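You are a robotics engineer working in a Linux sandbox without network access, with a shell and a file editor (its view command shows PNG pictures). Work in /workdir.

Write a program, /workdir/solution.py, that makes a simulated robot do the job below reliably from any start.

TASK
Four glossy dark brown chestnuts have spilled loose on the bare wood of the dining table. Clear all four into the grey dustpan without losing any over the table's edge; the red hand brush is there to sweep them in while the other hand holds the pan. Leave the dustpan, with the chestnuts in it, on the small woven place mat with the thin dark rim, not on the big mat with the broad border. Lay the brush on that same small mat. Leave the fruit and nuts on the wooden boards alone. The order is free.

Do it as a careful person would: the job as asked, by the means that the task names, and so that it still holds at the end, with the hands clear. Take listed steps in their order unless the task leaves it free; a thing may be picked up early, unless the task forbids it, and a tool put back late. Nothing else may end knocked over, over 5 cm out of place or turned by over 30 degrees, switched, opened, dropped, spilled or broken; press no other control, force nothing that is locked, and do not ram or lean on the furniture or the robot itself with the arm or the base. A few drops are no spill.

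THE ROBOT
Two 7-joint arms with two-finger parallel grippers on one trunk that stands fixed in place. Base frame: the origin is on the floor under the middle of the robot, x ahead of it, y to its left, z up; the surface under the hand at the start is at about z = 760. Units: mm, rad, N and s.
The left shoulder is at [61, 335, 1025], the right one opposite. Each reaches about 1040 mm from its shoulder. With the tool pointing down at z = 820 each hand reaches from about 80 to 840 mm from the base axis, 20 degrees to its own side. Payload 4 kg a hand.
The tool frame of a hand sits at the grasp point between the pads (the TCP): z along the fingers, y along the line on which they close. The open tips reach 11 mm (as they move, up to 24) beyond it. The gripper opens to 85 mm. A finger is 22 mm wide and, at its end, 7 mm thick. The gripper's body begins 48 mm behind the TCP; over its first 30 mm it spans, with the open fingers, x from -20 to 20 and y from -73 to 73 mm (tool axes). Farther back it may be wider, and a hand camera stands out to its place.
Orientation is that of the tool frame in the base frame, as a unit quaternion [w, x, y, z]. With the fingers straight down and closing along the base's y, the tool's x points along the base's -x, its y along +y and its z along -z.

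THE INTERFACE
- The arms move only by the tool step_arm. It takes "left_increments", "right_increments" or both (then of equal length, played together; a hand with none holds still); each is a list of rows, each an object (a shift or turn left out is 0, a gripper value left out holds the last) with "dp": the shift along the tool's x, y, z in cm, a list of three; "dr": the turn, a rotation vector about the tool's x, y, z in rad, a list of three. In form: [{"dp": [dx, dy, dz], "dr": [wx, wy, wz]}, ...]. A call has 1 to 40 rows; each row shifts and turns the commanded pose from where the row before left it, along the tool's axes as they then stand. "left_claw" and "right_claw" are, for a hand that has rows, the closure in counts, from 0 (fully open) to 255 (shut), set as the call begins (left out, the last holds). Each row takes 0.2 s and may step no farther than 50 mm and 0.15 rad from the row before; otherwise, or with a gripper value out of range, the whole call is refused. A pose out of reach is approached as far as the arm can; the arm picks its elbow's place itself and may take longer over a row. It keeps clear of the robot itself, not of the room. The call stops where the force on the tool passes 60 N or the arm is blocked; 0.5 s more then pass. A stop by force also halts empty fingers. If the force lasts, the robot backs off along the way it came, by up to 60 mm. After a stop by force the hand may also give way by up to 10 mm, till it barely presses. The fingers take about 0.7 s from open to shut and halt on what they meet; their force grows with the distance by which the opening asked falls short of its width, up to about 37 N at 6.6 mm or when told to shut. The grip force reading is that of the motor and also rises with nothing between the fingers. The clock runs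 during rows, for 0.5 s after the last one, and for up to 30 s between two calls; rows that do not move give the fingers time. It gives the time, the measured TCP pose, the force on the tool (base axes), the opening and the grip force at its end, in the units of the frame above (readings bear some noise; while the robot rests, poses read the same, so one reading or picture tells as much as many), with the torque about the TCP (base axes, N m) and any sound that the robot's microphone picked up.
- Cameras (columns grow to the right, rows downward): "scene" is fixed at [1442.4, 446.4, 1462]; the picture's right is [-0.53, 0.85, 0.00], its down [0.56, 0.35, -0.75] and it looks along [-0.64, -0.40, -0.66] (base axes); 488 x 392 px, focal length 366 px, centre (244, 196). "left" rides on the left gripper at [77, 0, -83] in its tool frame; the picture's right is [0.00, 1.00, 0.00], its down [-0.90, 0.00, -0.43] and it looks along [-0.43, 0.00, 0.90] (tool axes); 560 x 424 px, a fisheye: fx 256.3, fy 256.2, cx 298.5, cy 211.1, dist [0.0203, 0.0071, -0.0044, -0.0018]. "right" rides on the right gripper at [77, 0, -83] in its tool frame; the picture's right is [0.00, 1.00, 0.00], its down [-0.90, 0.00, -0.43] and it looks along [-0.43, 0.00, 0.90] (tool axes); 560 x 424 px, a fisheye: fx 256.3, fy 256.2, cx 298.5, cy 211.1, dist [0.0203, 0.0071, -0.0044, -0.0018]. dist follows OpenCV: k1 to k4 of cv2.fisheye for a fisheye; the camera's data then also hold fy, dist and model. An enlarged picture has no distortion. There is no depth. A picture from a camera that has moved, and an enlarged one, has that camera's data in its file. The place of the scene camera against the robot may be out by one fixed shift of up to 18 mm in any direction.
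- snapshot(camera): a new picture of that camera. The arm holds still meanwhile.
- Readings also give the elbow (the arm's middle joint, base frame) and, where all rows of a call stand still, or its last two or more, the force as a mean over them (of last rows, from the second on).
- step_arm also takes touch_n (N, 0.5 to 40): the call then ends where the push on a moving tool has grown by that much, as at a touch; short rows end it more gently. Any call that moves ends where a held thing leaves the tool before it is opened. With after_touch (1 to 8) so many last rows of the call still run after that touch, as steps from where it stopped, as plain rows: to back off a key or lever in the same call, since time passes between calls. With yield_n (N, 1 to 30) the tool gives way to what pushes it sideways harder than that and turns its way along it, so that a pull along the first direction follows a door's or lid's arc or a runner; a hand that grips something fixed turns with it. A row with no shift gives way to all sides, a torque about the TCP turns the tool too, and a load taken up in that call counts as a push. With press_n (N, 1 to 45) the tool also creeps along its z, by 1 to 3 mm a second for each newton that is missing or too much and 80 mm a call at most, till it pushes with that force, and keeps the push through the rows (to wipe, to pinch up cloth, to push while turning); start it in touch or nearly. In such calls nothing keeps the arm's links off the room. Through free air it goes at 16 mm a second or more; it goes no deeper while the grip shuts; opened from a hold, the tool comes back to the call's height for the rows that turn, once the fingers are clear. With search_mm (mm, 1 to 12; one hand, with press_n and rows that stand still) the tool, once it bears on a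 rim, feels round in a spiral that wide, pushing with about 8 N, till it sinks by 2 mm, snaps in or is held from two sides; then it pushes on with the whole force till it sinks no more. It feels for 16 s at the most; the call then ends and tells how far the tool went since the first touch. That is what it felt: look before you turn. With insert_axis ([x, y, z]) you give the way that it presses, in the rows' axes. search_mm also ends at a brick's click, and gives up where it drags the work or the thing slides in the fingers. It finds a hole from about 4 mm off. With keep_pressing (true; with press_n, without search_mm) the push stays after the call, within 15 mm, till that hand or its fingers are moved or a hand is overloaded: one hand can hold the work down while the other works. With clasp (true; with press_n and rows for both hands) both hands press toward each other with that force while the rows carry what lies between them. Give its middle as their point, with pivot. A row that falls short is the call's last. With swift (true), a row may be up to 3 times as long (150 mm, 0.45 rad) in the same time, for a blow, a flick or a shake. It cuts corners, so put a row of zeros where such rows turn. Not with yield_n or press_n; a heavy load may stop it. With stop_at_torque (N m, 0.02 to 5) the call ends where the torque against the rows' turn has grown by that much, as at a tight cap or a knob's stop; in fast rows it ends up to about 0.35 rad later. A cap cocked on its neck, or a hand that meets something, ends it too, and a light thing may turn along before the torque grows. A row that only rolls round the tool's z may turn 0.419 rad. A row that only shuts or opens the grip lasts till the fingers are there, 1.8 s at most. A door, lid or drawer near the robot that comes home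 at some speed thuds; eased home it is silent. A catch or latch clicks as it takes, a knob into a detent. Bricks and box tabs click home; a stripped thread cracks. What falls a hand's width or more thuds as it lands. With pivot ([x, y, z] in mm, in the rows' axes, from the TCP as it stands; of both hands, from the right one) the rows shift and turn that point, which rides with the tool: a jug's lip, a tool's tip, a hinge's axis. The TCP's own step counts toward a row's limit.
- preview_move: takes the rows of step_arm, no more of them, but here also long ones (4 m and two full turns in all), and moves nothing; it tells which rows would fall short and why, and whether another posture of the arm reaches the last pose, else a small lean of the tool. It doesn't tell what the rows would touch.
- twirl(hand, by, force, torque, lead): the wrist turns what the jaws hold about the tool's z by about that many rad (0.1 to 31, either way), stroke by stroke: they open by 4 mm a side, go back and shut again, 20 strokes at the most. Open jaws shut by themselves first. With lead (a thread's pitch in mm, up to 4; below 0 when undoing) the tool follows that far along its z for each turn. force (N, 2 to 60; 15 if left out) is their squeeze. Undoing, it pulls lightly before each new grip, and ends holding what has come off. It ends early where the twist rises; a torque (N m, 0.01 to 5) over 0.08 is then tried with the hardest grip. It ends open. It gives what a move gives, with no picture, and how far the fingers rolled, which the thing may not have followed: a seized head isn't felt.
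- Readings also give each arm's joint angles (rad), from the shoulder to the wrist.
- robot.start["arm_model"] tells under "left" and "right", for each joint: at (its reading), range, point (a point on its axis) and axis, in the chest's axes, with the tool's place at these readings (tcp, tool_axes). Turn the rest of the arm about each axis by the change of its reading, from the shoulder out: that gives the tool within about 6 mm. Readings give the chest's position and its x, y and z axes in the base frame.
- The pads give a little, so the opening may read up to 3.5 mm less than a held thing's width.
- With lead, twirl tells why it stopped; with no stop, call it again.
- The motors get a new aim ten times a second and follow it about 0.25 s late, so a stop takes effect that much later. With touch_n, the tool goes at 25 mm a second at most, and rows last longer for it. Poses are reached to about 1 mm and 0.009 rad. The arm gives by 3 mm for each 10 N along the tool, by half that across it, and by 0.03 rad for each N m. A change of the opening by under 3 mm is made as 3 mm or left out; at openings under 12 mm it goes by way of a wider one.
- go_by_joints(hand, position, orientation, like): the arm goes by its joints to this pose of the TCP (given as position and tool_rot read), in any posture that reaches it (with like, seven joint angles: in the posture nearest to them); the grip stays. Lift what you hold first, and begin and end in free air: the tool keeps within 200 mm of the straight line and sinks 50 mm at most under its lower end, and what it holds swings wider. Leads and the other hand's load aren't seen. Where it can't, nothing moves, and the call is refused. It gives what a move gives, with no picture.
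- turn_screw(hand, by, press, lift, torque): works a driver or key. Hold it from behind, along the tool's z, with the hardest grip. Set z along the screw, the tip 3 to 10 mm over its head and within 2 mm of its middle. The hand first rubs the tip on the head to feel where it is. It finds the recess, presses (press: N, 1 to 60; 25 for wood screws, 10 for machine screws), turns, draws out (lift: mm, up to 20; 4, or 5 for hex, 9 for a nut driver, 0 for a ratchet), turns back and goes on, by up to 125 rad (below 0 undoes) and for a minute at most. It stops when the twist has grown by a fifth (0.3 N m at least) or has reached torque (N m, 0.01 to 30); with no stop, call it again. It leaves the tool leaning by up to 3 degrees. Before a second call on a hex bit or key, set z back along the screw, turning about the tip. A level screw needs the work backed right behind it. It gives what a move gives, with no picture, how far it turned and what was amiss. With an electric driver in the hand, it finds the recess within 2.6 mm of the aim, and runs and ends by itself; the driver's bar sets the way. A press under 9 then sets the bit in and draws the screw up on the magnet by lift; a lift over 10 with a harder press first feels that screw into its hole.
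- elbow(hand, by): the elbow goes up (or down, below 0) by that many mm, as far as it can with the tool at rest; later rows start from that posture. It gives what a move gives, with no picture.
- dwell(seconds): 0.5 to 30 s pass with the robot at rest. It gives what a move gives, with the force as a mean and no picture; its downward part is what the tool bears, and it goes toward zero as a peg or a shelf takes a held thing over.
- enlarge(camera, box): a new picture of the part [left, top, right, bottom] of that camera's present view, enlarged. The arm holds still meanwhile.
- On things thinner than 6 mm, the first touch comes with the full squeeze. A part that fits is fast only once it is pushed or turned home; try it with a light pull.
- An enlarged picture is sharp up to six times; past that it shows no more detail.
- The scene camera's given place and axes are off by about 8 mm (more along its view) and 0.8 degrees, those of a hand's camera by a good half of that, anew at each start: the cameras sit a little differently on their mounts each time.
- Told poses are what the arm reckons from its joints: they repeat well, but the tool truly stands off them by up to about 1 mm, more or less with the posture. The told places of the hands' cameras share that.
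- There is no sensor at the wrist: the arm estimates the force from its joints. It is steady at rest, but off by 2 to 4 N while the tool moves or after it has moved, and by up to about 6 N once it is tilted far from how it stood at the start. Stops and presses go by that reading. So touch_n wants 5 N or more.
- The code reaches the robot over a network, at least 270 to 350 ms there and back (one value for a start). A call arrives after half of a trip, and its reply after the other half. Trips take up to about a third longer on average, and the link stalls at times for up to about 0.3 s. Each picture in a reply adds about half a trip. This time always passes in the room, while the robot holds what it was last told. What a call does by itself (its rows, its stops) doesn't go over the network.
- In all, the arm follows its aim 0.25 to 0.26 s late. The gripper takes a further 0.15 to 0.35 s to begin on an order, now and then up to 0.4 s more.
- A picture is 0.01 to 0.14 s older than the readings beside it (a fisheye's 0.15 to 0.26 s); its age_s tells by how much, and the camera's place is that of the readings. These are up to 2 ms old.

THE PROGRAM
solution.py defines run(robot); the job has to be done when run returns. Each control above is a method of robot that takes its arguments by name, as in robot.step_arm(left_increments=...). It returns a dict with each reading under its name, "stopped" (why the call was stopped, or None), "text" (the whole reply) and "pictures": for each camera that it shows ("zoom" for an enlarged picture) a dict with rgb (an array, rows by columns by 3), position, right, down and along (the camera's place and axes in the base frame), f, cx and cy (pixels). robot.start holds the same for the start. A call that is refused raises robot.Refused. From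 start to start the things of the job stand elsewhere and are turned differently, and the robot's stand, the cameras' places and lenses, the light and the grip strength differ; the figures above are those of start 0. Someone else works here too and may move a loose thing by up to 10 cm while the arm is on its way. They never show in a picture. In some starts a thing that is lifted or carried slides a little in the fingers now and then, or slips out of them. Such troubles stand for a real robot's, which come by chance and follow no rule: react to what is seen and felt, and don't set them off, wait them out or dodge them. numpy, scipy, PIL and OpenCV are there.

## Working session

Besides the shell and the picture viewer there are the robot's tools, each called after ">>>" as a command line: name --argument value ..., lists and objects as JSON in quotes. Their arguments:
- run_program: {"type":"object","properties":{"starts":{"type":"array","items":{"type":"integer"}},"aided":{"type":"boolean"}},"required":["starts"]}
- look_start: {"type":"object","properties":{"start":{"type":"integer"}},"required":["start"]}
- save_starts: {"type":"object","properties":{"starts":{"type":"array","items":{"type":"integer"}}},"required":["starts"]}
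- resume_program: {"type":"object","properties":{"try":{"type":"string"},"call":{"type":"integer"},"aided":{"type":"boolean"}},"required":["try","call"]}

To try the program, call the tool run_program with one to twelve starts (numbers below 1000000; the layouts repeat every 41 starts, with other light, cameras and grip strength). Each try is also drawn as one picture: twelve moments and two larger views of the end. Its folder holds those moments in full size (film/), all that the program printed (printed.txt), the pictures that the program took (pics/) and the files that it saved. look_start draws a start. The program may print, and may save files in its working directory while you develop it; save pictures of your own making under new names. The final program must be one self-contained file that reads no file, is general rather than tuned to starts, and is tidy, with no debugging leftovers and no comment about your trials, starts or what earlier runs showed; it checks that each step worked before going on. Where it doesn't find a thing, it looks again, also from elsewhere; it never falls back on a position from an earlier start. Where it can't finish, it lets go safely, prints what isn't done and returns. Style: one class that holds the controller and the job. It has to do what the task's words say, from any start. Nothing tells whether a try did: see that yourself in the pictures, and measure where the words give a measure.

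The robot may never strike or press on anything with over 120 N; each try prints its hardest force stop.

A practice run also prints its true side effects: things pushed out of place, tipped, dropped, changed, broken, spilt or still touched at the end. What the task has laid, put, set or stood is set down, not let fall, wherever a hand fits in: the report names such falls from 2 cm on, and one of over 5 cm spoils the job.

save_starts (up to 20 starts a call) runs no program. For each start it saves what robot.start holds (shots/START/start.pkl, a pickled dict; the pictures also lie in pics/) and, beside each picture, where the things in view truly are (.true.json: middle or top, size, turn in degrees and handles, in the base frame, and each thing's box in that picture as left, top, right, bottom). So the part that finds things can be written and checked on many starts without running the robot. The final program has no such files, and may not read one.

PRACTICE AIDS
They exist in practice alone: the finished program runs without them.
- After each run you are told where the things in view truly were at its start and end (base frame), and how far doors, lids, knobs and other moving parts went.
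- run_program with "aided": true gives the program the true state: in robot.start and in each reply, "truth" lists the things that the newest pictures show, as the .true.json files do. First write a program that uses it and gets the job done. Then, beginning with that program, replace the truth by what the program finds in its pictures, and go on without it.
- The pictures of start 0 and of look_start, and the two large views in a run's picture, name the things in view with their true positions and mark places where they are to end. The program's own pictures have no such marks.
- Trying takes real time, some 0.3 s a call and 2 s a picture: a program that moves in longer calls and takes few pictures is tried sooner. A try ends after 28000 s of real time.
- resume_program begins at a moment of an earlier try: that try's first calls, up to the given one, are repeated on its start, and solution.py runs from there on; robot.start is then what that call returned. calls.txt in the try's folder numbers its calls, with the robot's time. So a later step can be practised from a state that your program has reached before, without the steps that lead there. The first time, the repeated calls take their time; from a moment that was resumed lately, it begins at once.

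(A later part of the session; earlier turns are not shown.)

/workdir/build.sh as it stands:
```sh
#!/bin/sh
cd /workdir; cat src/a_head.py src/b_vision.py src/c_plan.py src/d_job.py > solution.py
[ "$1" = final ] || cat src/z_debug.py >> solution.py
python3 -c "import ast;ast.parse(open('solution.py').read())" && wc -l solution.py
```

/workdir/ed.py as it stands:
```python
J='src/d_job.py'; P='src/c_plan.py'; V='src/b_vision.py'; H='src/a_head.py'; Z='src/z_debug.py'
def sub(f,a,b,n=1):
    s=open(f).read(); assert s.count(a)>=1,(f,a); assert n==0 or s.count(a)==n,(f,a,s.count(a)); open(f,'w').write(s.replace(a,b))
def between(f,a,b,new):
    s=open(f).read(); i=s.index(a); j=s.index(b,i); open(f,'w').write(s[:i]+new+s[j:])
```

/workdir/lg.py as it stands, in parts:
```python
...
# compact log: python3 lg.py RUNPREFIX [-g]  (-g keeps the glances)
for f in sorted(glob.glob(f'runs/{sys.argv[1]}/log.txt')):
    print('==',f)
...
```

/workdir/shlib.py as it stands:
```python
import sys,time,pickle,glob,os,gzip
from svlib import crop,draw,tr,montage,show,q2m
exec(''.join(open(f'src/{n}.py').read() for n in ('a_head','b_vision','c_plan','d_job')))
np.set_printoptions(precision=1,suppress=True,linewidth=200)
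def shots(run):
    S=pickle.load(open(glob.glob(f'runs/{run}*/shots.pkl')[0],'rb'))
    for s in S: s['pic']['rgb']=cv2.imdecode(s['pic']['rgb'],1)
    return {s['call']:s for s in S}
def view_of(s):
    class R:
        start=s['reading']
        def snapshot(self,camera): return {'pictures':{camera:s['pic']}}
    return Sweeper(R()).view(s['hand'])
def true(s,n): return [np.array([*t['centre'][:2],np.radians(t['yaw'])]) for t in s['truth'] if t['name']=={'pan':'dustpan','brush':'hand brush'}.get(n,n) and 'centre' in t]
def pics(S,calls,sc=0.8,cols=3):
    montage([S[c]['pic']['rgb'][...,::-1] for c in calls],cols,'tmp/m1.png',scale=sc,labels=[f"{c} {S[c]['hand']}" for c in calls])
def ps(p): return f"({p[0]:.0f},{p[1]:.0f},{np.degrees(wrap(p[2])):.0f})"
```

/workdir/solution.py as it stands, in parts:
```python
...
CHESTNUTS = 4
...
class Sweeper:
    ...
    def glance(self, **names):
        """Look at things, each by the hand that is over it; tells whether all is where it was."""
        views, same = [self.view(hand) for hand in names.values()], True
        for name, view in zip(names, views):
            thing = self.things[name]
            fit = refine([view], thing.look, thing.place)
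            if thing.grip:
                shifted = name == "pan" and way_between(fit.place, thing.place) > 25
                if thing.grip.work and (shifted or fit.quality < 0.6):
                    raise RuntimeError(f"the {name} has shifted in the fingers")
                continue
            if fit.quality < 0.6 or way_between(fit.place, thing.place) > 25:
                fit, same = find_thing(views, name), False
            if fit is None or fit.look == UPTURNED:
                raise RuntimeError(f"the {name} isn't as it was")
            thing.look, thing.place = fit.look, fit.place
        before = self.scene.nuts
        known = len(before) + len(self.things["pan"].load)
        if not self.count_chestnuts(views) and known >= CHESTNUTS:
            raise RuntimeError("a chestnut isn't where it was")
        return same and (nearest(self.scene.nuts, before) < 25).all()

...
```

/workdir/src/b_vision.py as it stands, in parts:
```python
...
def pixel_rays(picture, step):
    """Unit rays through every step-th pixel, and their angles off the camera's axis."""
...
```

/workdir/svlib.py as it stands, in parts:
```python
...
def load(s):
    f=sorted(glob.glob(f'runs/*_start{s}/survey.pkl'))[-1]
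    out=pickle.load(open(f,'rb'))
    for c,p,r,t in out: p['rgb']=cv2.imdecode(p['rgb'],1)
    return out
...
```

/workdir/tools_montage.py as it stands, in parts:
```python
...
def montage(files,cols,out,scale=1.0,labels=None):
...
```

View /workdir/tmp/m1.png

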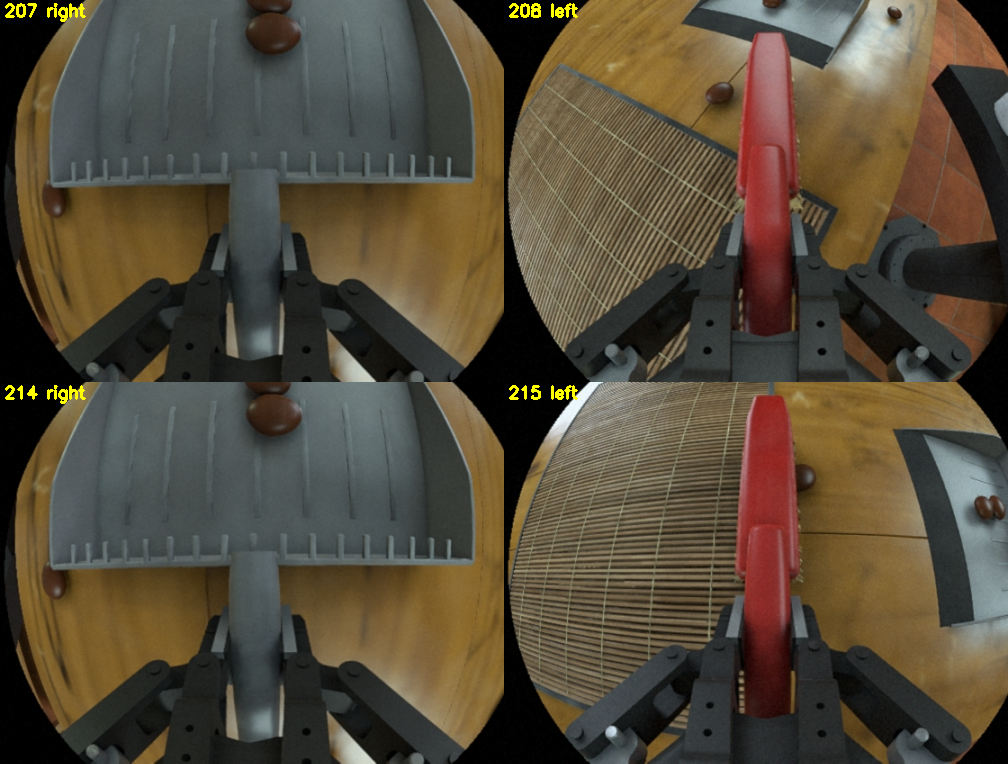

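```bash
cd /workdir && cat > tmp/x.py <<'EOF'
from ed import *
sub(J,'''and known >= CHESTNUTS:
            raise''','''and known >= CHESTNUTS:
            self.scene.nuts = np.concatenate([self.scene.nuts, before])
            raise''')
EOF
python3 - < tmp/x.py; ./build.sh final; rm -rf src_v41; cp -r src src_v41; awk 'length>100' solution.py; python3 -m pyflakes solution.py 2>&1 | head; grep -n -i "trial\|start\b" solution.py | head -30; df -h . | tail -1; cat chk.py
```

```text
1779 solution.py
python3.13: No module named pyflakes
298:def climb(value, start, steps, last):
300:    best, top = np.array(start, float), value(start)
306:            trial = best + move * share
307:            result = value(trial)
309:                best, top, improved = trial, result, True
527:def string(start, end, radius):
529:    count = int(length(np.subtract(end, start)) / (1.4 * radius)) + 2
530:    return np.column_stack([np.linspace(start, end, count), np.full(count, radius)])
627:    for start, end in ((wrist, elbow), (elbow, SHOULDER[hand])):
629:        centres.append(start[..., None, :] + shares * (end - start)[..., None, :])
751:def excused(slack, places, start_slack, start):
753:    return slack + max(4 - start_slack, 0) * ramp(way_between(places, start), 150, 70)
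1041:    start = on_table(space, space.nuts)
1044:    danger = (80 * toll(on_table(space, ends) - np.minimum(start, 70), 40)
1046:              + 900 * ramp(start, 70, 30) * ramp(inward, 0.5, 0) + 200 * ramp(off, 35, 57))
1047:    cost += np.where(met, danger + ~taken * (300 + 900 * ramp(start, 90, 40)), 0).sum(1)
1275:        self.reading = robot.start
/dev/vda        252G  3.1G   79G   4% /
# usage: lines "start pan(x y yaw) mat(x y yaw) brush(x y yaw) nuts(x y)*4" from the true end report
from shlib import *
for l in sys.stdin:
    v=[float(a) for a in l.split()]
    if not v: continue
    pl=lambda k,d=0: np.array([v[k],v[k+1],np.radians(v[k+2]+d)])
    sc=SimpleNamespace(mat=pl(4,-90)); n=to_local(pl(1),np.reshape(v[10:],(4,2)))
    print(int(v[0]),'pan in mat by',round(mat_margin(sc,'pan',pl(1))),'brush',round(mat_margin(sc,'brush',pl(7))),'| nuts behind lip by >=',round(PAN_LIP-n[:,0].max()),'inside walls by >=',round(PAN_SIDE-np.abs(n[:,1]).max()))
```

```bash
cd /workdir && wc -l solution.py && grep -c "debug wrapper" solution.py; grep -n "brush = cv2.dilate\|self.scene.nuts, before\]" solution.py; ls runs | tail -3
```

```text
1779 solution.py
0
424:        brush = cv2.dilate(np.uint8(view.red > 0.5), disc(2)) > 0
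1500:            self.scene.nuts = np.concatenate([self.scene.nuts, before])
040_start12319
040_start12322
040_start12324
```

>>> run_program --starts '[16420,16427,16428,16430,16431,16435,16436,16437]' --aided false

```text
start 16420: the program ran to its end; ended at 352 s after 146 calls; force stops 0; side effects: none; picture: runs/041_start16420/film.png
truly, at the start (base frame, mm): chestnut middle [581.0, -105.0, 769.0], turned -60.0 degrees; dustpan top [995.0, -178.0, 765.0], turned 85.0 degrees; chestnut middle [651.0, -409.0, 770.0], turned 85.0 degrees; chestnut middle [571.0, -217.0, 769.0], turned 82.0 degrees; chestnut middle [722.0, -451.0, 769.0], turned -175.0 degrees; dustpan middle [992.0, -216.0, 792.0], turned 85.0 degrees; bamboo place mat middle [810.0, 230.0, 762.0], turned 90.0 degrees; hand brush middle [590.0, -21.0, 799.0], turned 2.0 degrees
truly, at the end (base frame, mm): chestnut middle [912.0, 182.0, 777.0], turned 145.0 degrees; dustpan top [892.0, 220.0, 768.0], turned 15.0 degrees; chestnut middle [942.0, 201.0, 777.0], turned 176.0 degrees; chestnut middle [928.0, 228.0, 777.0], turned -150.0 degrees; chestnut middle [928.0, 261.0, 777.0], turned -106.0 degrees; dustpan middle [855.0, 210.0, 795.0], turned 15.0 degrees; bamboo place mat middle [810.0, 230.0, 762.0], turned 90.0 degrees; hand brush middle [621.0, 213.0, 802.0], turned 89.0 degrees; tealight block middle [662.0, 685.0, 785.0], turned -57.0 degrees
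truly, parts that move: torch spark button slides from 0 (shut) to 4 (open) mm: -0 at the start, -0 to -0 on the way, -0 at the end; torch gas valve turns from 0 (shut) to 90 (open) degrees: 0 at the start, 0 to 0 on the way, 0 at the end
Done: the pan with the chestnuts and the brush are on the small mat.

start 16427: the program ran to its end; ended at 564 s after 246 calls; force stops 0; side effects: none; picture: runs/041_start16427/film.png
truly, at the start (base frame, mm): chestnut middle [647.0, -243.0, 769.0], turned -30.0 degrees; dustpan top [935.0, -230.0, 765.0], turned 168.0 degrees; chestnut middle [713.0, -253.0, 770.0], turned -52.0 degrees; chestnut middle [574.0, -239.0, 769.0], turned -131.0 degrees; chestnut middle [699.0, -553.0, 769.0], turned -1.0 degrees; dustpan middle [972.0, -238.0, 792.0], turned 168.0 degrees; bamboo place mat middle [860.0, 230.0, 762.0], turned 90.0 degrees; hand brush middle [703.0, -12.0, 799.0], turned 165.0 degrees
truly, at the end (base frame, mm): chestnut middle [980.0, 209.0, 777.0], turned 129.0 degrees; dustpan top [959.0, 254.0, 768.0], turned 0.0 degrees; chestnut middle [974.0, 298.0, 777.0], turned 28.0 degrees; chestnut middle [992.0, 239.0, 777.0], turned -8.0 degrees; chestnut middle [986.0, 270.0, 777.0], turned 61.0 degrees; dustpan middle [921.0, 254.0, 795.0], turned 0.0 degrees; bamboo place mat middle [860.0, 230.0, 762.0], turned 90.0 degrees; hand brush middle [672.0, 225.0, 802.0], turned 90.0 degrees; tealight block middle [712.0, 685.0, 785.0], turned -57.0 degrees
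truly, parts that move: torch spark button slides from 0 (shut) to 4 (open) mm: -0 at the start, -0 to -0 on the way, -0 at the end; torch gas valve turns from 0 (shut) to 90 (open) degrees: 0 at the start, 0 to 0 on the way, 0 at the end
Looking again, as the pan has slid in the fingers or is on something.
Done: the pan with the chestnuts and the brush are on the small mat.

start 16428: the program ran to its end; ended at 453 s after 203 calls; force stops 0; side effects: none; picture: runs/041_start16428/film.png
truly, at the start (base frame, mm): chestnut middle [525.0, -66.0, 769.0], turned -177.0 degrees; dustpan top [900.0, -237.0, 765.0], turned -166.0 degrees; chestnut middle [700.0, -418.0, 770.0], turned 165.0 degrees; chestnut middle [587.0, -228.0, 769.0], turned 147.0 degrees; chestnut middle [709.0, -503.0, 769.0], turned 119.0 degrees; dustpan middle [937.0, -228.0, 792.0], turned -166.0 degrees; bamboo place mat middle [810.0, 230.0, 762.0], turned 90.0 degrees; hand brush middle [682.0, -149.0, 799.0], turned 90.0 degrees; torch spark button middle [827.0, -582.0, 908.0], slid to -0.0 (shut 0.0, open 4.0); torch gas valve middle [855.0, -581.0, 887.0], turned to 0.0 degrees (shut 0.0, open 90.0); cook's torch middle [838.0, -612.0, 832.0], turned 20.0 degrees
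truly, at the end (base frame, mm): chestnut middle [943.0, 206.0, 777.0], turned -86.0 degrees; dustpan top [907.0, 237.0, 768.0], turned 1.0 degrees; chestnut middle [934.0, 243.0, 777.0], turned -60.0 degrees; chestnut middle [910.0, 217.0, 777.0], turned -48.0 degrees; chestnut middle [931.0, 274.0, 777.0], turned -157.0 degrees; dustpan middle [869.0, 237.0, 795.0], turned 1.0 degrees; bamboo place mat middle [810.0, 230.0, 762.0], turned 90.0 degrees; hand brush middle [612.0, 232.0, 802.0], turned 90.0 degrees; tealight block middle [662.0, 685.0, 785.0], turned -57.0 degrees
truly, parts that move: torch spark button slides from 0 (shut) to 4 (open) mm: -0 at the start, -0 to -0 on the way, -0 at the end; torch gas valve turns from 0 (shut) to 90 (open) degrees: 0 at the start, 0 to 0 on the way, 0 at the end
Done: the pan with the chestnuts and the brush are on the small mat.

start 16430: the program ran to its end; ended at 408 s after 179 calls; force stops 0; side effects: none; picture: runs/041_start16430/film.png
truly, at the start (base frame, mm): chestnut middle [714.0, -211.0, 769.0], turned -152.0 degrees; dustpan top [900.0, -160.0, 765.0], turned 180.0 degrees; chestnut middle [810.0, -322.0, 770.0], turned -43.0 degrees; chestnut middle [653.0, -89.0, 769.0], turned 43.0 degrees; chestnut middle [523.0, -498.0, 769.0], turned 2.0 degrees; dustpan middle [938.0, -160.0, 792.0], turned 180.0 degrees; bamboo place mat middle [810.0, 280.0, 762.0], turned 90.0 degrees; hand brush middle [758.0, 18.0, 799.0], turned 4.0 degrees
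truly, at the end (base frame, mm): chestnut middle [916.0, 298.0, 777.0], turned -68.0 degrees; dustpan top [900.0, 264.0, 768.0], turned 0.0 degrees; chestnut middle [907.0, 254.0, 777.0], turned 65.0 degrees; chestnut middle [925.0, 228.0, 777.0], turned 176.0 degrees; chestnut middle [933.0, 270.0, 777.0], turned 111.0 degrees; dustpan middle [862.0, 264.0, 795.0], turned 0.0 degrees; bamboo place mat middle [810.0, 280.0, 762.0], turned 90.0 degrees; hand brush middle [611.0, 277.0, 802.0], turned 76.0 degrees; tealight block middle [662.0, 735.0, 785.0], turned -57.0 degrees
truly, parts that move: torch spark button slides from 0 (shut) to 4 (open) mm: -0 at the start, -0 to -0 on the way, -0 at the end; torch gas valve turns from 0 (shut) to 90 (open) degrees: 0 at the start, 0 to 0 on the way, 0 at the end
Done: the pan with the chestnuts and the brush are on the small mat.

start 16431: the program ran to its end; ended at 444 s after 192 calls; force stops 0; side effects: none; picture: runs/041_start16431/film.png
truly, at the start (base frame, mm): chestnut middle [731.0, -190.0, 769.0], turned -122.0 degrees; dustpan top [975.0, -196.0, 765.0], turned -178.0 degrees; chestnut middle [701.0, -253.0, 770.0], turned -132.0 degrees; chestnut middle [621.0, -120.0, 769.0], turned 147.0 degrees; chestnut middle [688.0, -100.0, 769.0], turned -81.0 degrees; dustpan middle [1013.0, -195.0, 792.0], turned -178.0 degrees; bamboo place mat middle [810.0, 230.0, 762.0], turned 90.0 degrees; hand brush middle [771.0, -20.0, 799.0], turned -180.0 degrees
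truly, at the end (base frame, mm): chestnut middle [926.0, 232.0, 777.0], turned -11.0 degrees; dustpan top [899.0, 237.0, 768.0], turned 0.0 degrees; chestnut middle [916.0, 201.0, 777.0], turned -67.0 degrees; chestnut middle [947.0, 205.0, 777.0], turned -123.0 degrees; chestnut middle [926.0, 169.0, 777.0], turned 26.0 degrees; dustpan middle [861.0, 237.0, 795.0], turned 0.0 degrees; bamboo place mat middle [810.0, 230.0, 762.0], turned 90.0 degrees; hand brush middle [621.0, 225.0, 802.0], turned 90.0 degrees; tealight block middle [662.0, 685.0, 785.0], turned -57.0 degrees
truly, parts that move: torch spark button slides from 0 (shut) to 4 (open) mm: -0 at the start, -0 to -0 on the way, -0 at the end; torch gas valve turns from 0 (shut) to 90 (open) degrees: 0 at the start, 0 to 0 on the way, 0 at the end
Looking again, as the pan has slid in the fingers or is on something.
Done: the pan with the chestnuts and the brush are on the small mat.

start 16435: the program ran to its end; ended at 390 s after 168 calls; force stops 0; side effects: none; picture: runs/041_start16435/film.png
truly, at the start (base frame, mm): chestnut middle [599.0, -324.0, 769.0], turned -121.0 degrees; dustpan top [1012.0, -219.0, 765.0], turned -12.0 degrees; chestnut middle [667.0, -58.0, 770.0], turned 174.0 degrees; chestnut middle [623.0, -144.0, 769.0], turned -52.0 degrees; chestnut middle [709.0, -439.0, 769.0], turned -132.0 degrees; dustpan middle [975.0, -211.0, 792.0], turned -12.0 degrees; bamboo place mat middle [810.0, 280.0, 762.0], turned 90.0 degrees; hand brush middle [704.0, 5.0, 799.0], turned -179.0 degrees
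truly, at the end (base frame, mm): chestnut middle [931.0, 235.0, 776.0], turned -26.0 degrees; dustpan top [926.0, 248.0, 768.0], turned 0.0 degrees; chestnut middle [932.0, 273.0, 777.0], turned -146.0 degrees; chestnut middle [944.0, 205.0, 777.0], turned 34.0 degrees; chestnut middle [956.0, 252.0, 777.0], turned -68.0 degrees; dustpan middle [888.0, 248.0, 795.0], turned 0.0 degrees; bamboo place mat middle [810.0, 280.0, 762.0], turned 90.0 degrees; hand brush middle [623.0, 250.0, 802.0], turned 75.0 degrees; tealight block middle [662.0, 735.0, 785.0], turned -57.0 degrees
truly, parts that move: torch spark button slides from 0 (shut) to 4 (open) mm: -0 at the start, -0 to -0 on the way, -0 at the end; torch gas valve turns from 0 (shut) to 90 (open) degrees: 0 at the start, 0 to 0 on the way, 0 at the end
Done: the pan with the chestnuts and the brush are on the small mat.

start 16436: the program ran to its end; ended at 436 s after 190 calls; force stops 0; side effects: none; picture: runs/041_start16436/film.png
truly, at the start (base frame, mm): chestnut middle [583.0, -200.0, 769.0], turned 36.0 degrees; dustpan top [896.0, -180.0, 765.0], turned -178.0 degrees; chestnut middle [594.0, -294.0, 770.0], turned -30.0 degrees; chestnut middle [649.0, -217.0, 769.0], turned -48.0 degrees; chestnut middle [837.0, -389.0, 769.0], turned -162.0 degrees; dustpan middle [934.0, -179.0, 792.0], turned -178.0 degrees; bamboo place mat middle [860.0, 280.0, 762.0], turned 90.0 degrees; hand brush middle [702.0, 58.0, 799.0], turned 175.0 degrees
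truly, at the end (base frame, mm): chestnut middle [993.0, 232.0, 777.0], turned 44.0 degrees; dustpan top [976.0, 268.0, 768.0], turned 0.0 degrees; chestnut middle [965.0, 269.0, 777.0], turned 59.0 degrees; chestnut middle [994.0, 298.0, 777.0], turned 36.0 degrees; chestnut middle [995.0, 265.0, 777.0], turned -120.0 degrees; dustpan middle [938.0, 268.0, 795.0], turned 0.0 degrees; bamboo place mat middle [860.0, 280.0, 762.0], turned 90.0 degrees; hand brush middle [661.0, 246.0, 802.0], turned 74.0 degrees; tealight block middle [712.0, 735.0, 785.0], turned -57.0 degrees
truly, parts that move: torch spark button slides from 0 (shut) to 4 (open) mm: -0 at the start, -0 to -0 on the way, -0 at the end; torch gas valve turns from 0 (shut) to 90 (open) degrees: 0 at the start, 0 to 0 on the way, 0 at the end
Looking again, as the pan has slid in the fingers or is on something.
Done: the pan with the chestnuts and the brush are on the small mat.

start 16437: the program ran to its end; ended at 843 s after 410 calls; force stops 0; side effects: chestnut on the floor; picture: runs/041_start16437/film.png
truly, at the start (base frame, mm): chestnut middle [552.0, -122.0, 769.0], turned -52.0 degrees; dustpan top [962.0, -211.0, 765.0], turned 164.0 degrees; chestnut middle [720.0, -138.0, 770.0], turned 5.0 degrees; chestnut middle [715.0, -398.0, 769.0], turned 44.0 degrees; chestnut middle [570.0, -198.0, 769.0], turned -175.0 degrees; dustpan middle [999.0, -222.0, 792.0], turned 164.0 degrees; bamboo place mat middle [810.0, 230.0, 762.0], turned 90.0 degrees; hand brush middle [792.0, 22.0, 799.0], turned -179.0 degrees
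truly, at the end (base frame, mm): dustpan top [897.0, 236.0, 768.0], turned 16.0 degrees; chestnut middle [921.0, 229.0, 777.0], turned -27.0 degrees; chestnut middle [888.0, 231.0, 776.0], turned -4.0 degrees; chestnut middle [931.0, 260.0, 777.0], turned -169.0 degrees; dustpan middle [860.0, 226.0, 795.0], turned 16.0 degrees; bamboo place mat middle [810.0, 230.0, 762.0], turned 90.0 degrees; hand brush middle [613.0, 229.0, 802.0], turned -90.0 degrees; tealight block middle [662.0, 685.0, 785.0], turned -57.0 degrees
truly, parts that move: torch spark button slides from 0 (shut) to 4 (open) mm: -0 at the start, -0 to -0 on the way, -0 at the end; torch gas valve turns from 0 (shut) to 90 (open) degrees: 0 at the start, 0 to 0 on the way, 0 at the end
Looking again, as a chestnut isn't where it was.
Not done: 1 of the chestnuts not in the pan.
```

View /workdir/runs/041_start16437/film.png

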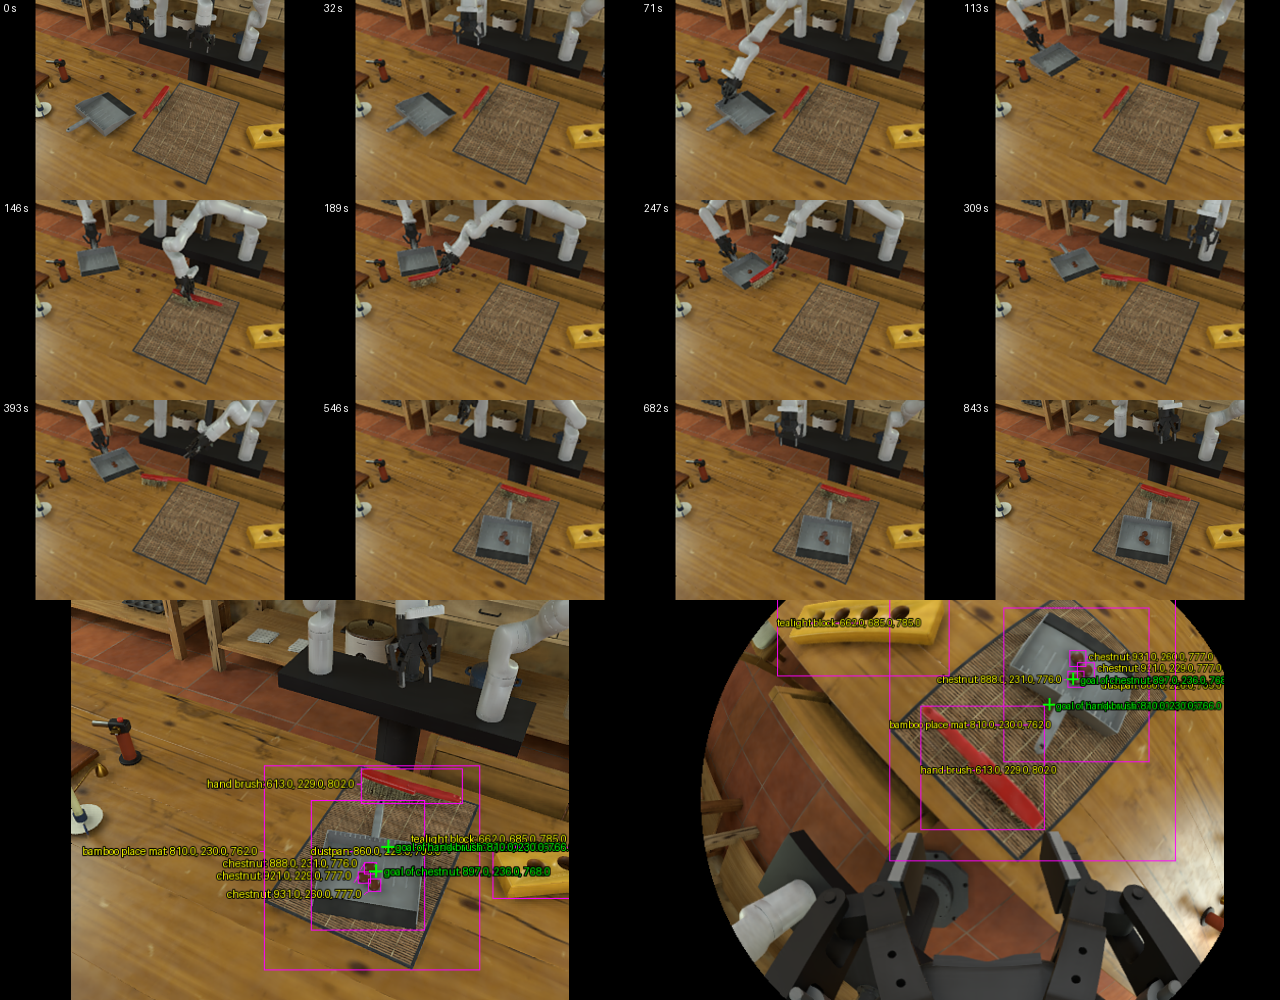

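```bash
cd /workdir && ls runs/041_start16437/pics | grep png | tr '\n' ' ' | cut -c1-2500; echo; sed -n 18,130p runs/041_start16437/calls.txt | cut -c1-140
```

```text
000_left.png 000_right.png 000_scene.png 005_left.png 006_right.png 008_left.png 009_right.png 012_left.png 013_right.png 015_left.png 016_right.png 019_left.png 020_right.png 022_left.png 023_right.png 030_right.png 035_right.png 053_right.png 059_right.png 070_left.png 075_left.png 090_left.png 095_left.png 102_right.png 103_left.png 111_right.png 112_left.png 125_right.png 126_left.png 135_right.png 136_left.png 147_right.png 148_left.png 164_left.png 165_right.png 167_left.png 168_right.png 170_left.png 171_right.png 173_left.png 174_right.png 176_left.png 177_right.png 180_left.png 181_right.png 184_left.png 185_right.png 187_left.png 188_right.png 191_left.png 192_right.png 194_left.png 195_right.png 197_left.png 198_right.png 204_right.png 208_right.png 213_left.png 217_left.png 224_right.png 225_left.png 232_right.png 233_left.png 240_right.png 241_left.png 249_right.png 250_left.png 277_left.png 278_right.png 280_left.png 281_right.png 284_left.png 285_right.png 287_left.png 288_right.png 290_left.png 291_right.png 293_left.png 294_right.png 297_left.png 298_right.png 300_left.png 301_right.png 304_left.png 305_right.png 307_left.png 308_right.png 310_left.png 311_right.png 314_left.png 315_right.png 317_left.png 318_right.png 321_left.png 322_right.png 324_left.png 325_right.png 327_left.png 328_right.png 330_left.png 331_right.png 334_left.png 335_right.png 337_left.png 338_right.png 340_left.png 341_right.png 344_left.png 345_right.png 347_left.png 348_right.png 351_left.png 352_right.png 354_left.png 355_right.png 357_left.png 358_right.png 360_left.png 361_right.png 364_left.png 365_right.png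 367_left.png 368_right.png 371_left.png 372_right.png 374_left.png 375_right.png 377_left.png 378_right.png 380_left.png 381_right.png 383_left.png 384_right.png 388_left.png 389_right.png 391_left.png 392_right.png 394_left.png 395_right.png 397_left.png 398_right.png 400_left.png 401_right.png 403_left.png 404_right.png 407_left.png 408_right.png 411_left.png 412_right.png 414_left.png 415_right.png 417_left.png 418_right.png 420_left.png 421_right.png 424_left.png 425_right.png 427_left.png 428_right.png 430_left.png 431_right.png 434_left.png 435_right.png 437_left.png 438_right.png 440_left.png 441_right.png 444_left.png 445_right.png 447_left.png 448_right.png 450_left.png 451_right.png 453_left.png 454_right.png 456_left.png 457_right.png 

18 36.3 s snapshot
19 36.8 s snapshot
20 52.4 s go_by_joints
21 55.7 s go_by_joints
22 57.3 s step_arm
23 59.5 s step_arm
24 59.8 s snapshot
25 62.4 s step_arm
26 65.8 s step_arm
27 69.0 s step_arm
28 69.2 s snapshot
29 69.8 s preview_move
30 71.2 s step_arm
31 80.2 s step_arm
32 81.7 s step_arm
33 83.3 s step_arm
34 85.2 s step_arm
35 87.0 s step_arm
36 89.4 s step_arm
37 91.6 s step_arm
38 101.6 s go_by_joints
39 103.2 s step_arm
40 105.4 s step_arm
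41 105.7 s snapshot
42 107.7 s step_arm
43 110.9 s step_arm
44 113.5 s step_arm
45 113.8 s snapshot
46 114.3 s preview_move
47 115.9 s step_arm
48 118.3 s step_arm
49 120.0 s step_arm
50 122.1 s step_arm
51 127.3 s go_by_joints
52 128.7 s step_arm
53 130.9 s step_arm
54 131.2 s snapshot
55 133.0 s step_arm
56 136.2 s step_arm
57 138.8 s step_arm
58 139.1 s snapshot
59 139.7 s preview_move
60 141.4 s step_arm
61 146.2 s step_arm
62 147.6 s step_arm
63 149.6 s step_arm
64 151.8 s step_arm
65 154.2 s step_arm
66 156.6 s step_arm
67 167.5 s go_by_joints
68 168.9 s step_arm
69 171.3 s step_arm
70 171.6 s snapshot
71 173.5 s step_arm
72 176.7 s step_arm
73 179.1 s step_arm
74 179.3 s snapshot
75 179.9 s preview_move
76 181.7 s step_arm
77 189.3 s step_arm
78 190.8 s step_arm
79 193.3 s step_arm
80 193.6 s snapshot
81 194.1 s snapshot
82 194.8 s preview_move
83 195.9 s step_arm
84 204.5 s step_arm
85 204.8 s preview_move
86 206.2 s step_arm
87 209.7 s step_arm
88 210.0 s snapshot
89 210.5 s snapshot
90 213.7 s preview_move
91 214.9 s step_arm
92 219.9 s step_arm
93 221.3 s step_arm
94 225.6 s step_arm
95 225.9 s preview_move
96 227.3 s step_arm
97 231.1 s step_arm
98 232.7 s step_arm
99 235.1 s step_arm
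100 235.4 s snapshot
101 235.9 s snapshot
102 236.5 s preview_move
103 237.7 s step_arm
104 246.7 s step_arm
105 251.5 s step_arm
106 251.8 s preview_move
107 252.9 s step_arm
108 255.7 s step_arm
109 256.0 s snapshot
110 256.5 s snapshot
111 259.9 s preview_move
112 261.1 s step_arm
113 266.3 s step_arm
114 266.6 s preview_move
115 267.9 s step_arm
116 270.7 s step_arm
117 272.3 s step_arm
118 274.6 s step_arm
119 274.9 s snapshot
120 275.4 s snapshot
121 276.3 s preview_move
122 277.4 s step_arm
123 279.8 s step_arm
124 281.2 s step_arm
125 285.3 s step_arm
126 288.1 s step_arm
127 290.3 s step_arm
128 292.5 s step_arm
129 294.7 s step_arm
130 296.9 s step_arm
```

```bash
cd /workdir && cat > tmp/e4.py <<'EOF'
from shlib import *
d='runs/041_start16437/pics/'
n=['102_right','103_left','111_right','112_left','125_right','126_left','135_right','136_left','147_right','148_left']
montage([cv2.imread(d+k+'.png') for k in n],4,'tmp/m1.png',scale=0.75,labels=n)
EOF
python3 - < tmp/e4.py; ls runs/041_start16437/film
```

```text
00_0s.png
01_32s.png
02_71s.png
03_113s.png
04_146s.png
05_189s.png
06_247s.png
07_309s.png
08_393s.png
09_546s.png
10_682s.png
11_843s.png
```

View /workdir/tmp/m1.png

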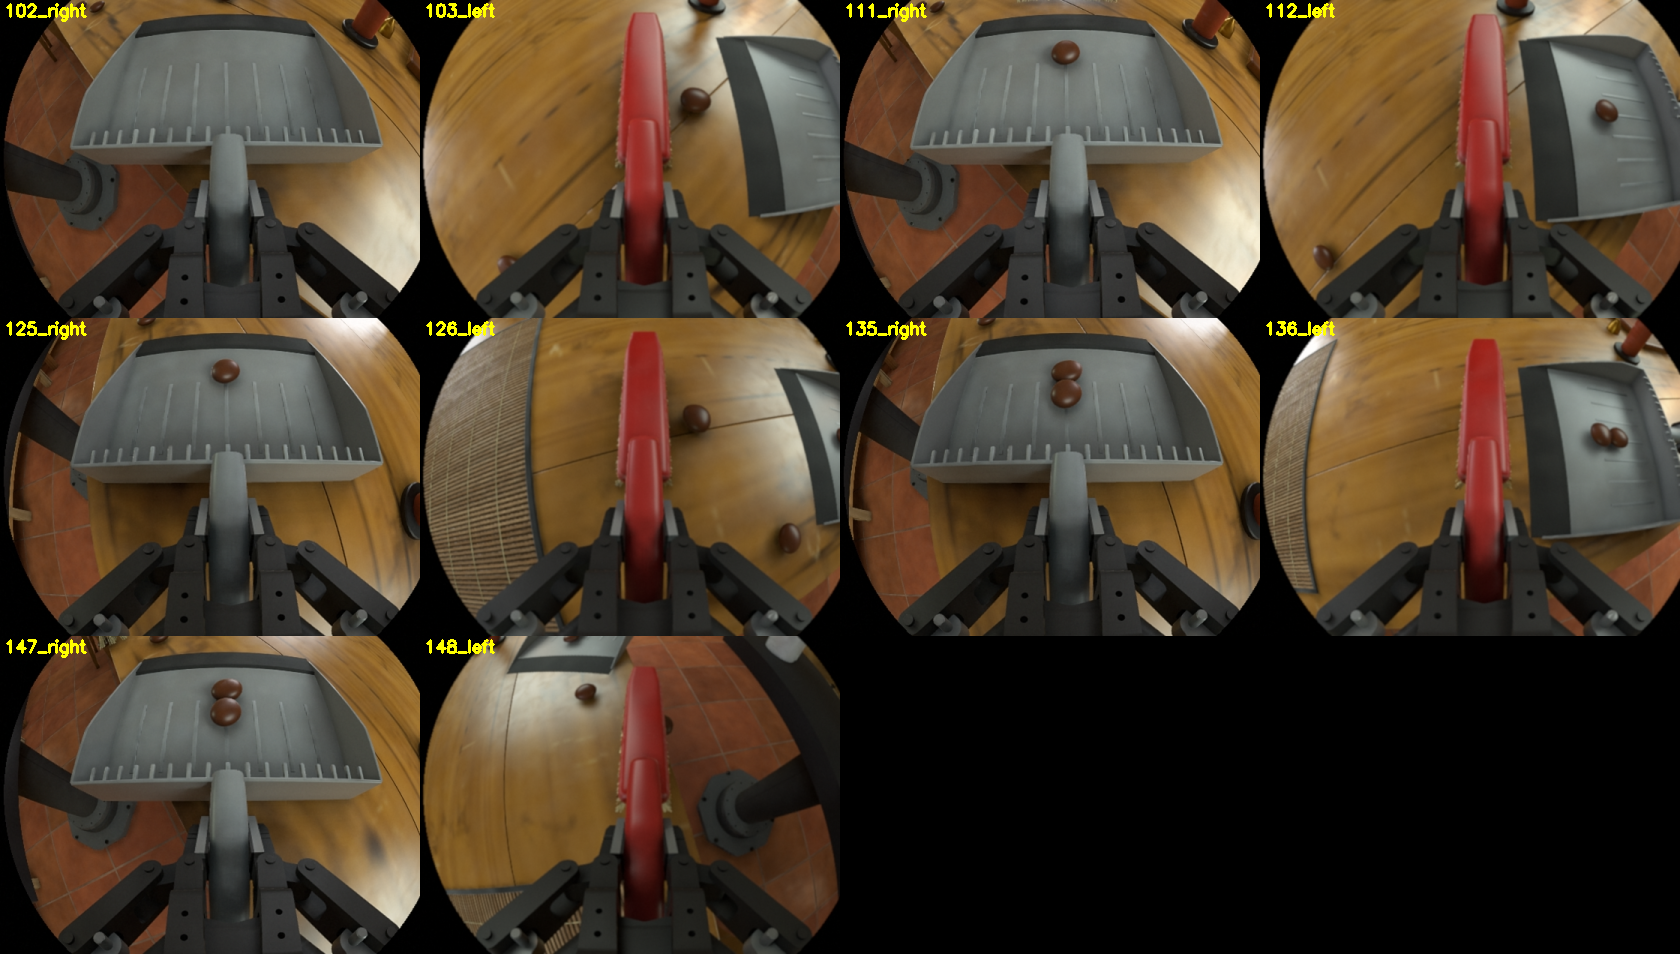

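```bash
cd /workdir && cat runs/041_start16437/pics/148_left.json | head -c 900; echo; cat > tmp/e5.py <<'EOF'
from shlib import *
import json
d='runs/041_start16437/pics/'
def pic(k):
    p=json.load(open(d+k+'.json')); p['rgb']=cv2.imread(d+k+'.png')[...,::-1]; return p
def ground(k,u,v,z=769):
    p=pic(k); rays,_=pixel_rays(p,1); r=rays[int(v),int(u)]; e=np.array(p['position']); return e+r*(z-e[2])/r[2], e
for k,u,v in [('126_left',(696-420)/.75,(417-318)/.75),('126_left',(790-420)/.75,(538-318)/.75),('148_left',(586-420)/.75,(692-636)/.75),('148_left',(664-420)/.75,(724-636)/.75),('148_left',(643-420)/.75,(670-636)/.75)]:
    print(k,*ground(k,u,v))
n=['126_left','135_right','136_left','147_right','148_left','164_left']
montage([cv2.imread(d+k+'.png') for k in n],3,'tmp/m1.png',scale=1.0,labels=n)
EOF
python3 - < tmp/e5.py
```

```text
{"position": [541.0, 28.2, 967.0], "right": [-0.9667, 0.2559, -0.0027], "down": [0.2476, 0.9327, -0.2622], "along": [-0.0646, -0.2541, -0.9651], "f": 256.3, "cx": 298.5, "cy": 211.1, "fy": 256.2, "dist": [0.0203, 0.0071, -0.0044, -0.0018], "model": "fisheye", "age_s": 0.203}
126_left [ 720.5 -136.   769. ] [629.6 -56.1 934.7]
126_left [ 571.1 -195.3  769. ] [629.6 -56.1 934.7]
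148_left [ 569.8 -195.4  769. ] [541.   28.2 967. ]
148_left [ 480.4 -105.8  769. ] [541.   28.2 967. ]
148_left [ 478.4 -217.3  769. ] [541.   28.2 967. ]
```

View /workdir/tmp/m1.png

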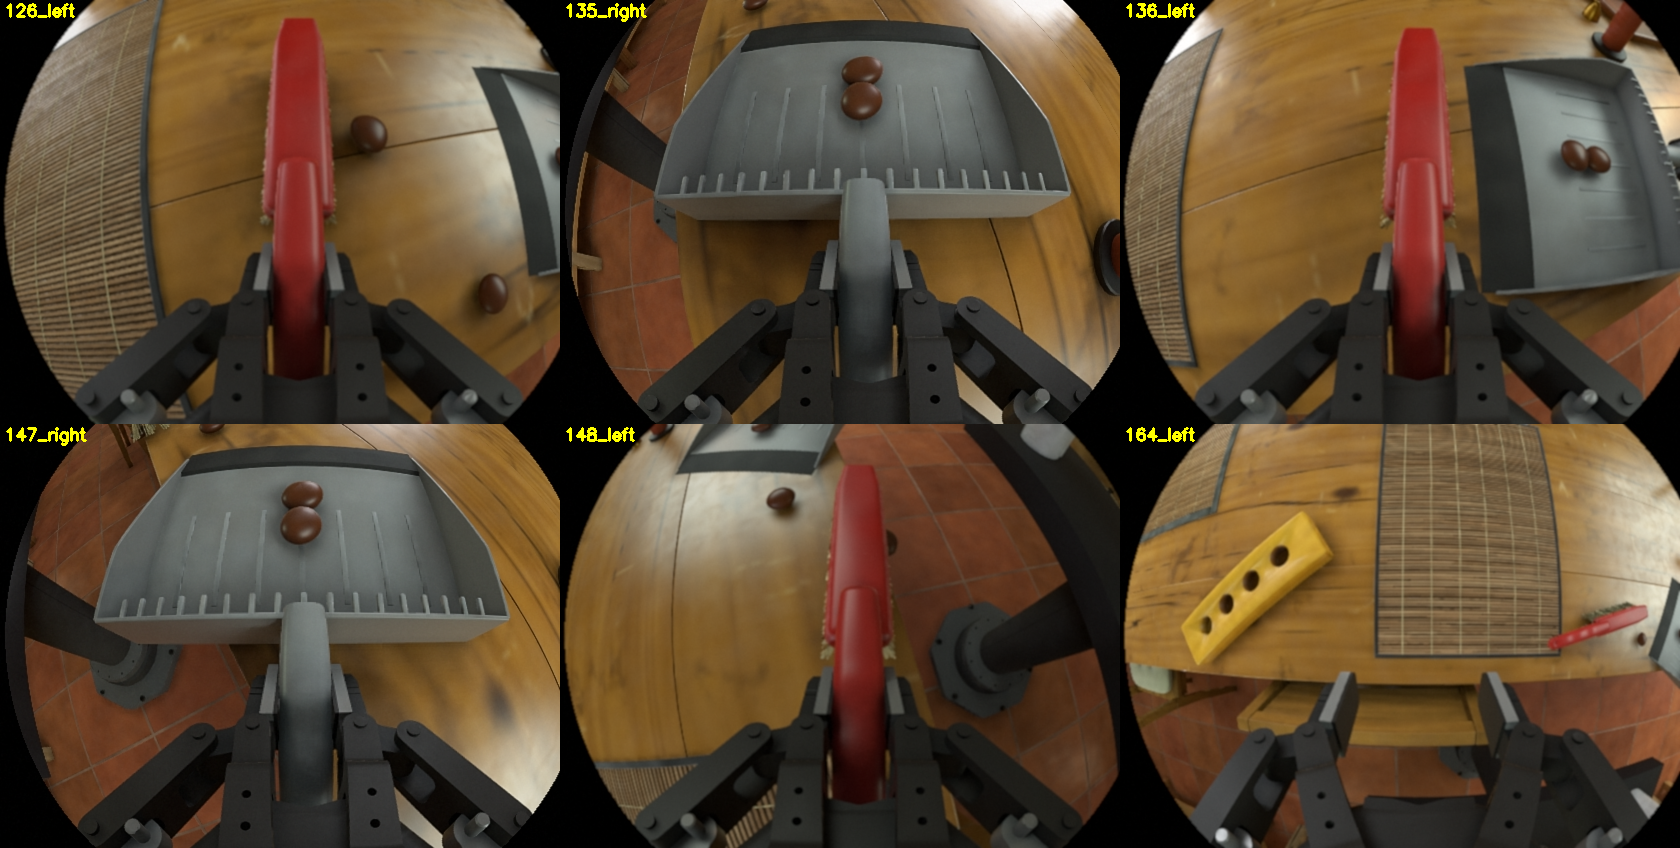

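```bash
cd /workdir && grep -B1 -H "lower WRONG\|lower ok sag \([4-9]\|[1-9][0-9]\)" runs/0[2-4]*/log.txt | grep -v "^--" | sed 's/runs\///; s/\/log.txt//; s/ j\[.*//' | cut -c1-130 | head -150
```

```text
027_start4102-[287 c124] carry brush (550,-250,15)(572,-201,-15)
027_start4102:[296 c128] lower ok sag 5.3
027_start4102-[348 c150] carry brush (625,225,75)(624,258,75)
027_start4102:[354 c152] lower ok sag 5.6
027_start4105-[319 c128] carry brush (625,100,90)(604,226,90)
027_start4105:[330 c132] lower WRONG sag 8.5
027_start4105-[334 c135] carry brush (650,225,75)
027_start4105:[340 c137] lower ok sag 8.1
027_start4140-[82 c31] carry brush (550,-50,-60)(550,-75,-75)(550,-150,-75)(575,-225,-45)(700,-350,-45)(698,-370,0)
027_start4140:[90 c35] lower ok sag 6.4
027_start4140-[157 c64] carry pan (758,14,-90)
027_start4140:[166 c68] lower WRONG sag 30.4
027_start4140-[172 c71] carry pan (750,200,-90)
027_start4140:[182 c75] lower ok sag 31.5
027_start4140-[327 c140] carry brush (595,-253,-30)
027_start4140:[337 c144] lower WRONG sag 10.1
027_start4140-[342 c147] carry brush (550,-375,-30)
027_start4140:[346 c149] lower ok sag 7.8
027_start4140-[454 c200] carry pan (672,17,-105)
027_start4140:[463 c204] lower WRONG sag 28.4
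027_start4140-[471 c207] carry pan (675,200,-105)
027_start4140:[477 c209] lower ok sag 29.0
027_start4140-[1541 c673] carry brush, bristles right (678,-369,-45)
027_start4140:[1550 c677] lower WRONG sag 12.2
027_start4140-[1554 c680] carry brush, bristles right (725,-300,-45)
027_start4140:[1561 c682] lower ok sag 11.6
029_start8206-[160 c64] carry pan (670,-34,-90)
029_start8206:[168 c68] lower WRONG sag 34.8
029_start8217-[408 c165] carry pan (500,-400,-105)
029_start8217:[417 c169] lower WRONG sag 31.0
029_start8217-[431 c175] carry pan (650,-375,-75)
029_start8217:[438 c177] lower ok sag 30.8
029_start8222-[157 c66] carry pan (650,525,-60)(620,521,-60)
029_start8222:[167 c70] lower WRONG sag 18.0
029_start8222-[173 c73] carry pan (775,600,-45)
029_start8222:[178 c75] lower ok sag 18.7
029_start8222-[312 c139] carry brush (708,78,15)
029_start8222:[321 c143] lower WRONG sag 23.0
029_start8222-[326 c146] carry brush (800,25,15)
029_start8222:[331 c148] lower ok sag 17.3
039_start1044-[802 c119] carry brush, bristles right (750,-175,15)(788,-131,15)
039_start1044:[806 c121] lower ok sag 4.2
040_start12313-[226 c89] carry brush (550,-450,-45)(600,-550,-15)(614,-561,0)
040_start12313:[234 c93] lower ok sag 5.4
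040_start12313-[275 c108] carry brush (550,-250,-15)(517,-226,-15)
040_start12313:[278 c110] lower ok sag 5.5
040_start12313-[357 c138] carry brush (600,200,75)(614,272,75)
040_start12313:[361 c140] lower ok sag 5.8
040_start12315-[317 c132] carry pan (881,204,0)
040_start12315:[322 c134] lower ok sag 4.5
040_start12316-[83 c31] carry brush (575,-100,-120)(550,-175,-60)
040_start12316:[91 c35] lower WRONG sag 9.3
040_start12316-[98 c38] carry brush (550,-425,-60)(575,-450,-60)
040_start12316:[102 c40] lower ok sag 9.8
040_start12316-[275 c110] carry pan (725,100,-90)
040_start12316:[285 c114] lower ok sag 6.7
040_start12317-[319 c135] carry pan (550,-400,-90)
040_start12317:[330 c139] lower ok sag 6.2
040_start12317-[335 c142] carry brush (250,-775,30)
040_start12317:[343 c146] lower ok sag 6.7
040_start12317-[412 c177] carry brush (450,-750,105)(550,-700,-165)(575,-676,-165)
040_start12317:[415 c179] lower ok sag 6.7
040_start12317-[421 c182] carry pan (445,-421,-75)
040_start12317:[427 c184] lower ok sag 4.1
040_start12317-[457 c197] carry pan (525,-350,-45)(550,-350,-30)(784,-330,-45)
040_start12317:[461 c199] lower ok sag 4.7
040_start12317-[483 c207] carry brush (607,-408,135)
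040_start12317:[489 c209] lower ok sag 6.8
040_start12319-[319 c137] carry brush (325,-600,-180)(325,-600,-135)(389,-467,-60)
040_start12319:[322 c139] lower ok sag 4.0
040_start12324-[544 c218] EXC in carry RuntimeError("the left hand didn't get there: None") | pan(400,-651,45) brush(573,-430,-45)
040_start12324:[548 c220] lower WRONG sag -2.0
040_start12324-[554 c223] carry brush (650,-375,-45)
040_start12324:[560 c225] lower WRONG sag -2.0
040_start12324-[565 c228] carry brush (700,-325,-45)
040_start12324:[571 c230] lower WRONG sag -2.0
040_start12324:[574 c232] lower WRONG sag -2.0
```

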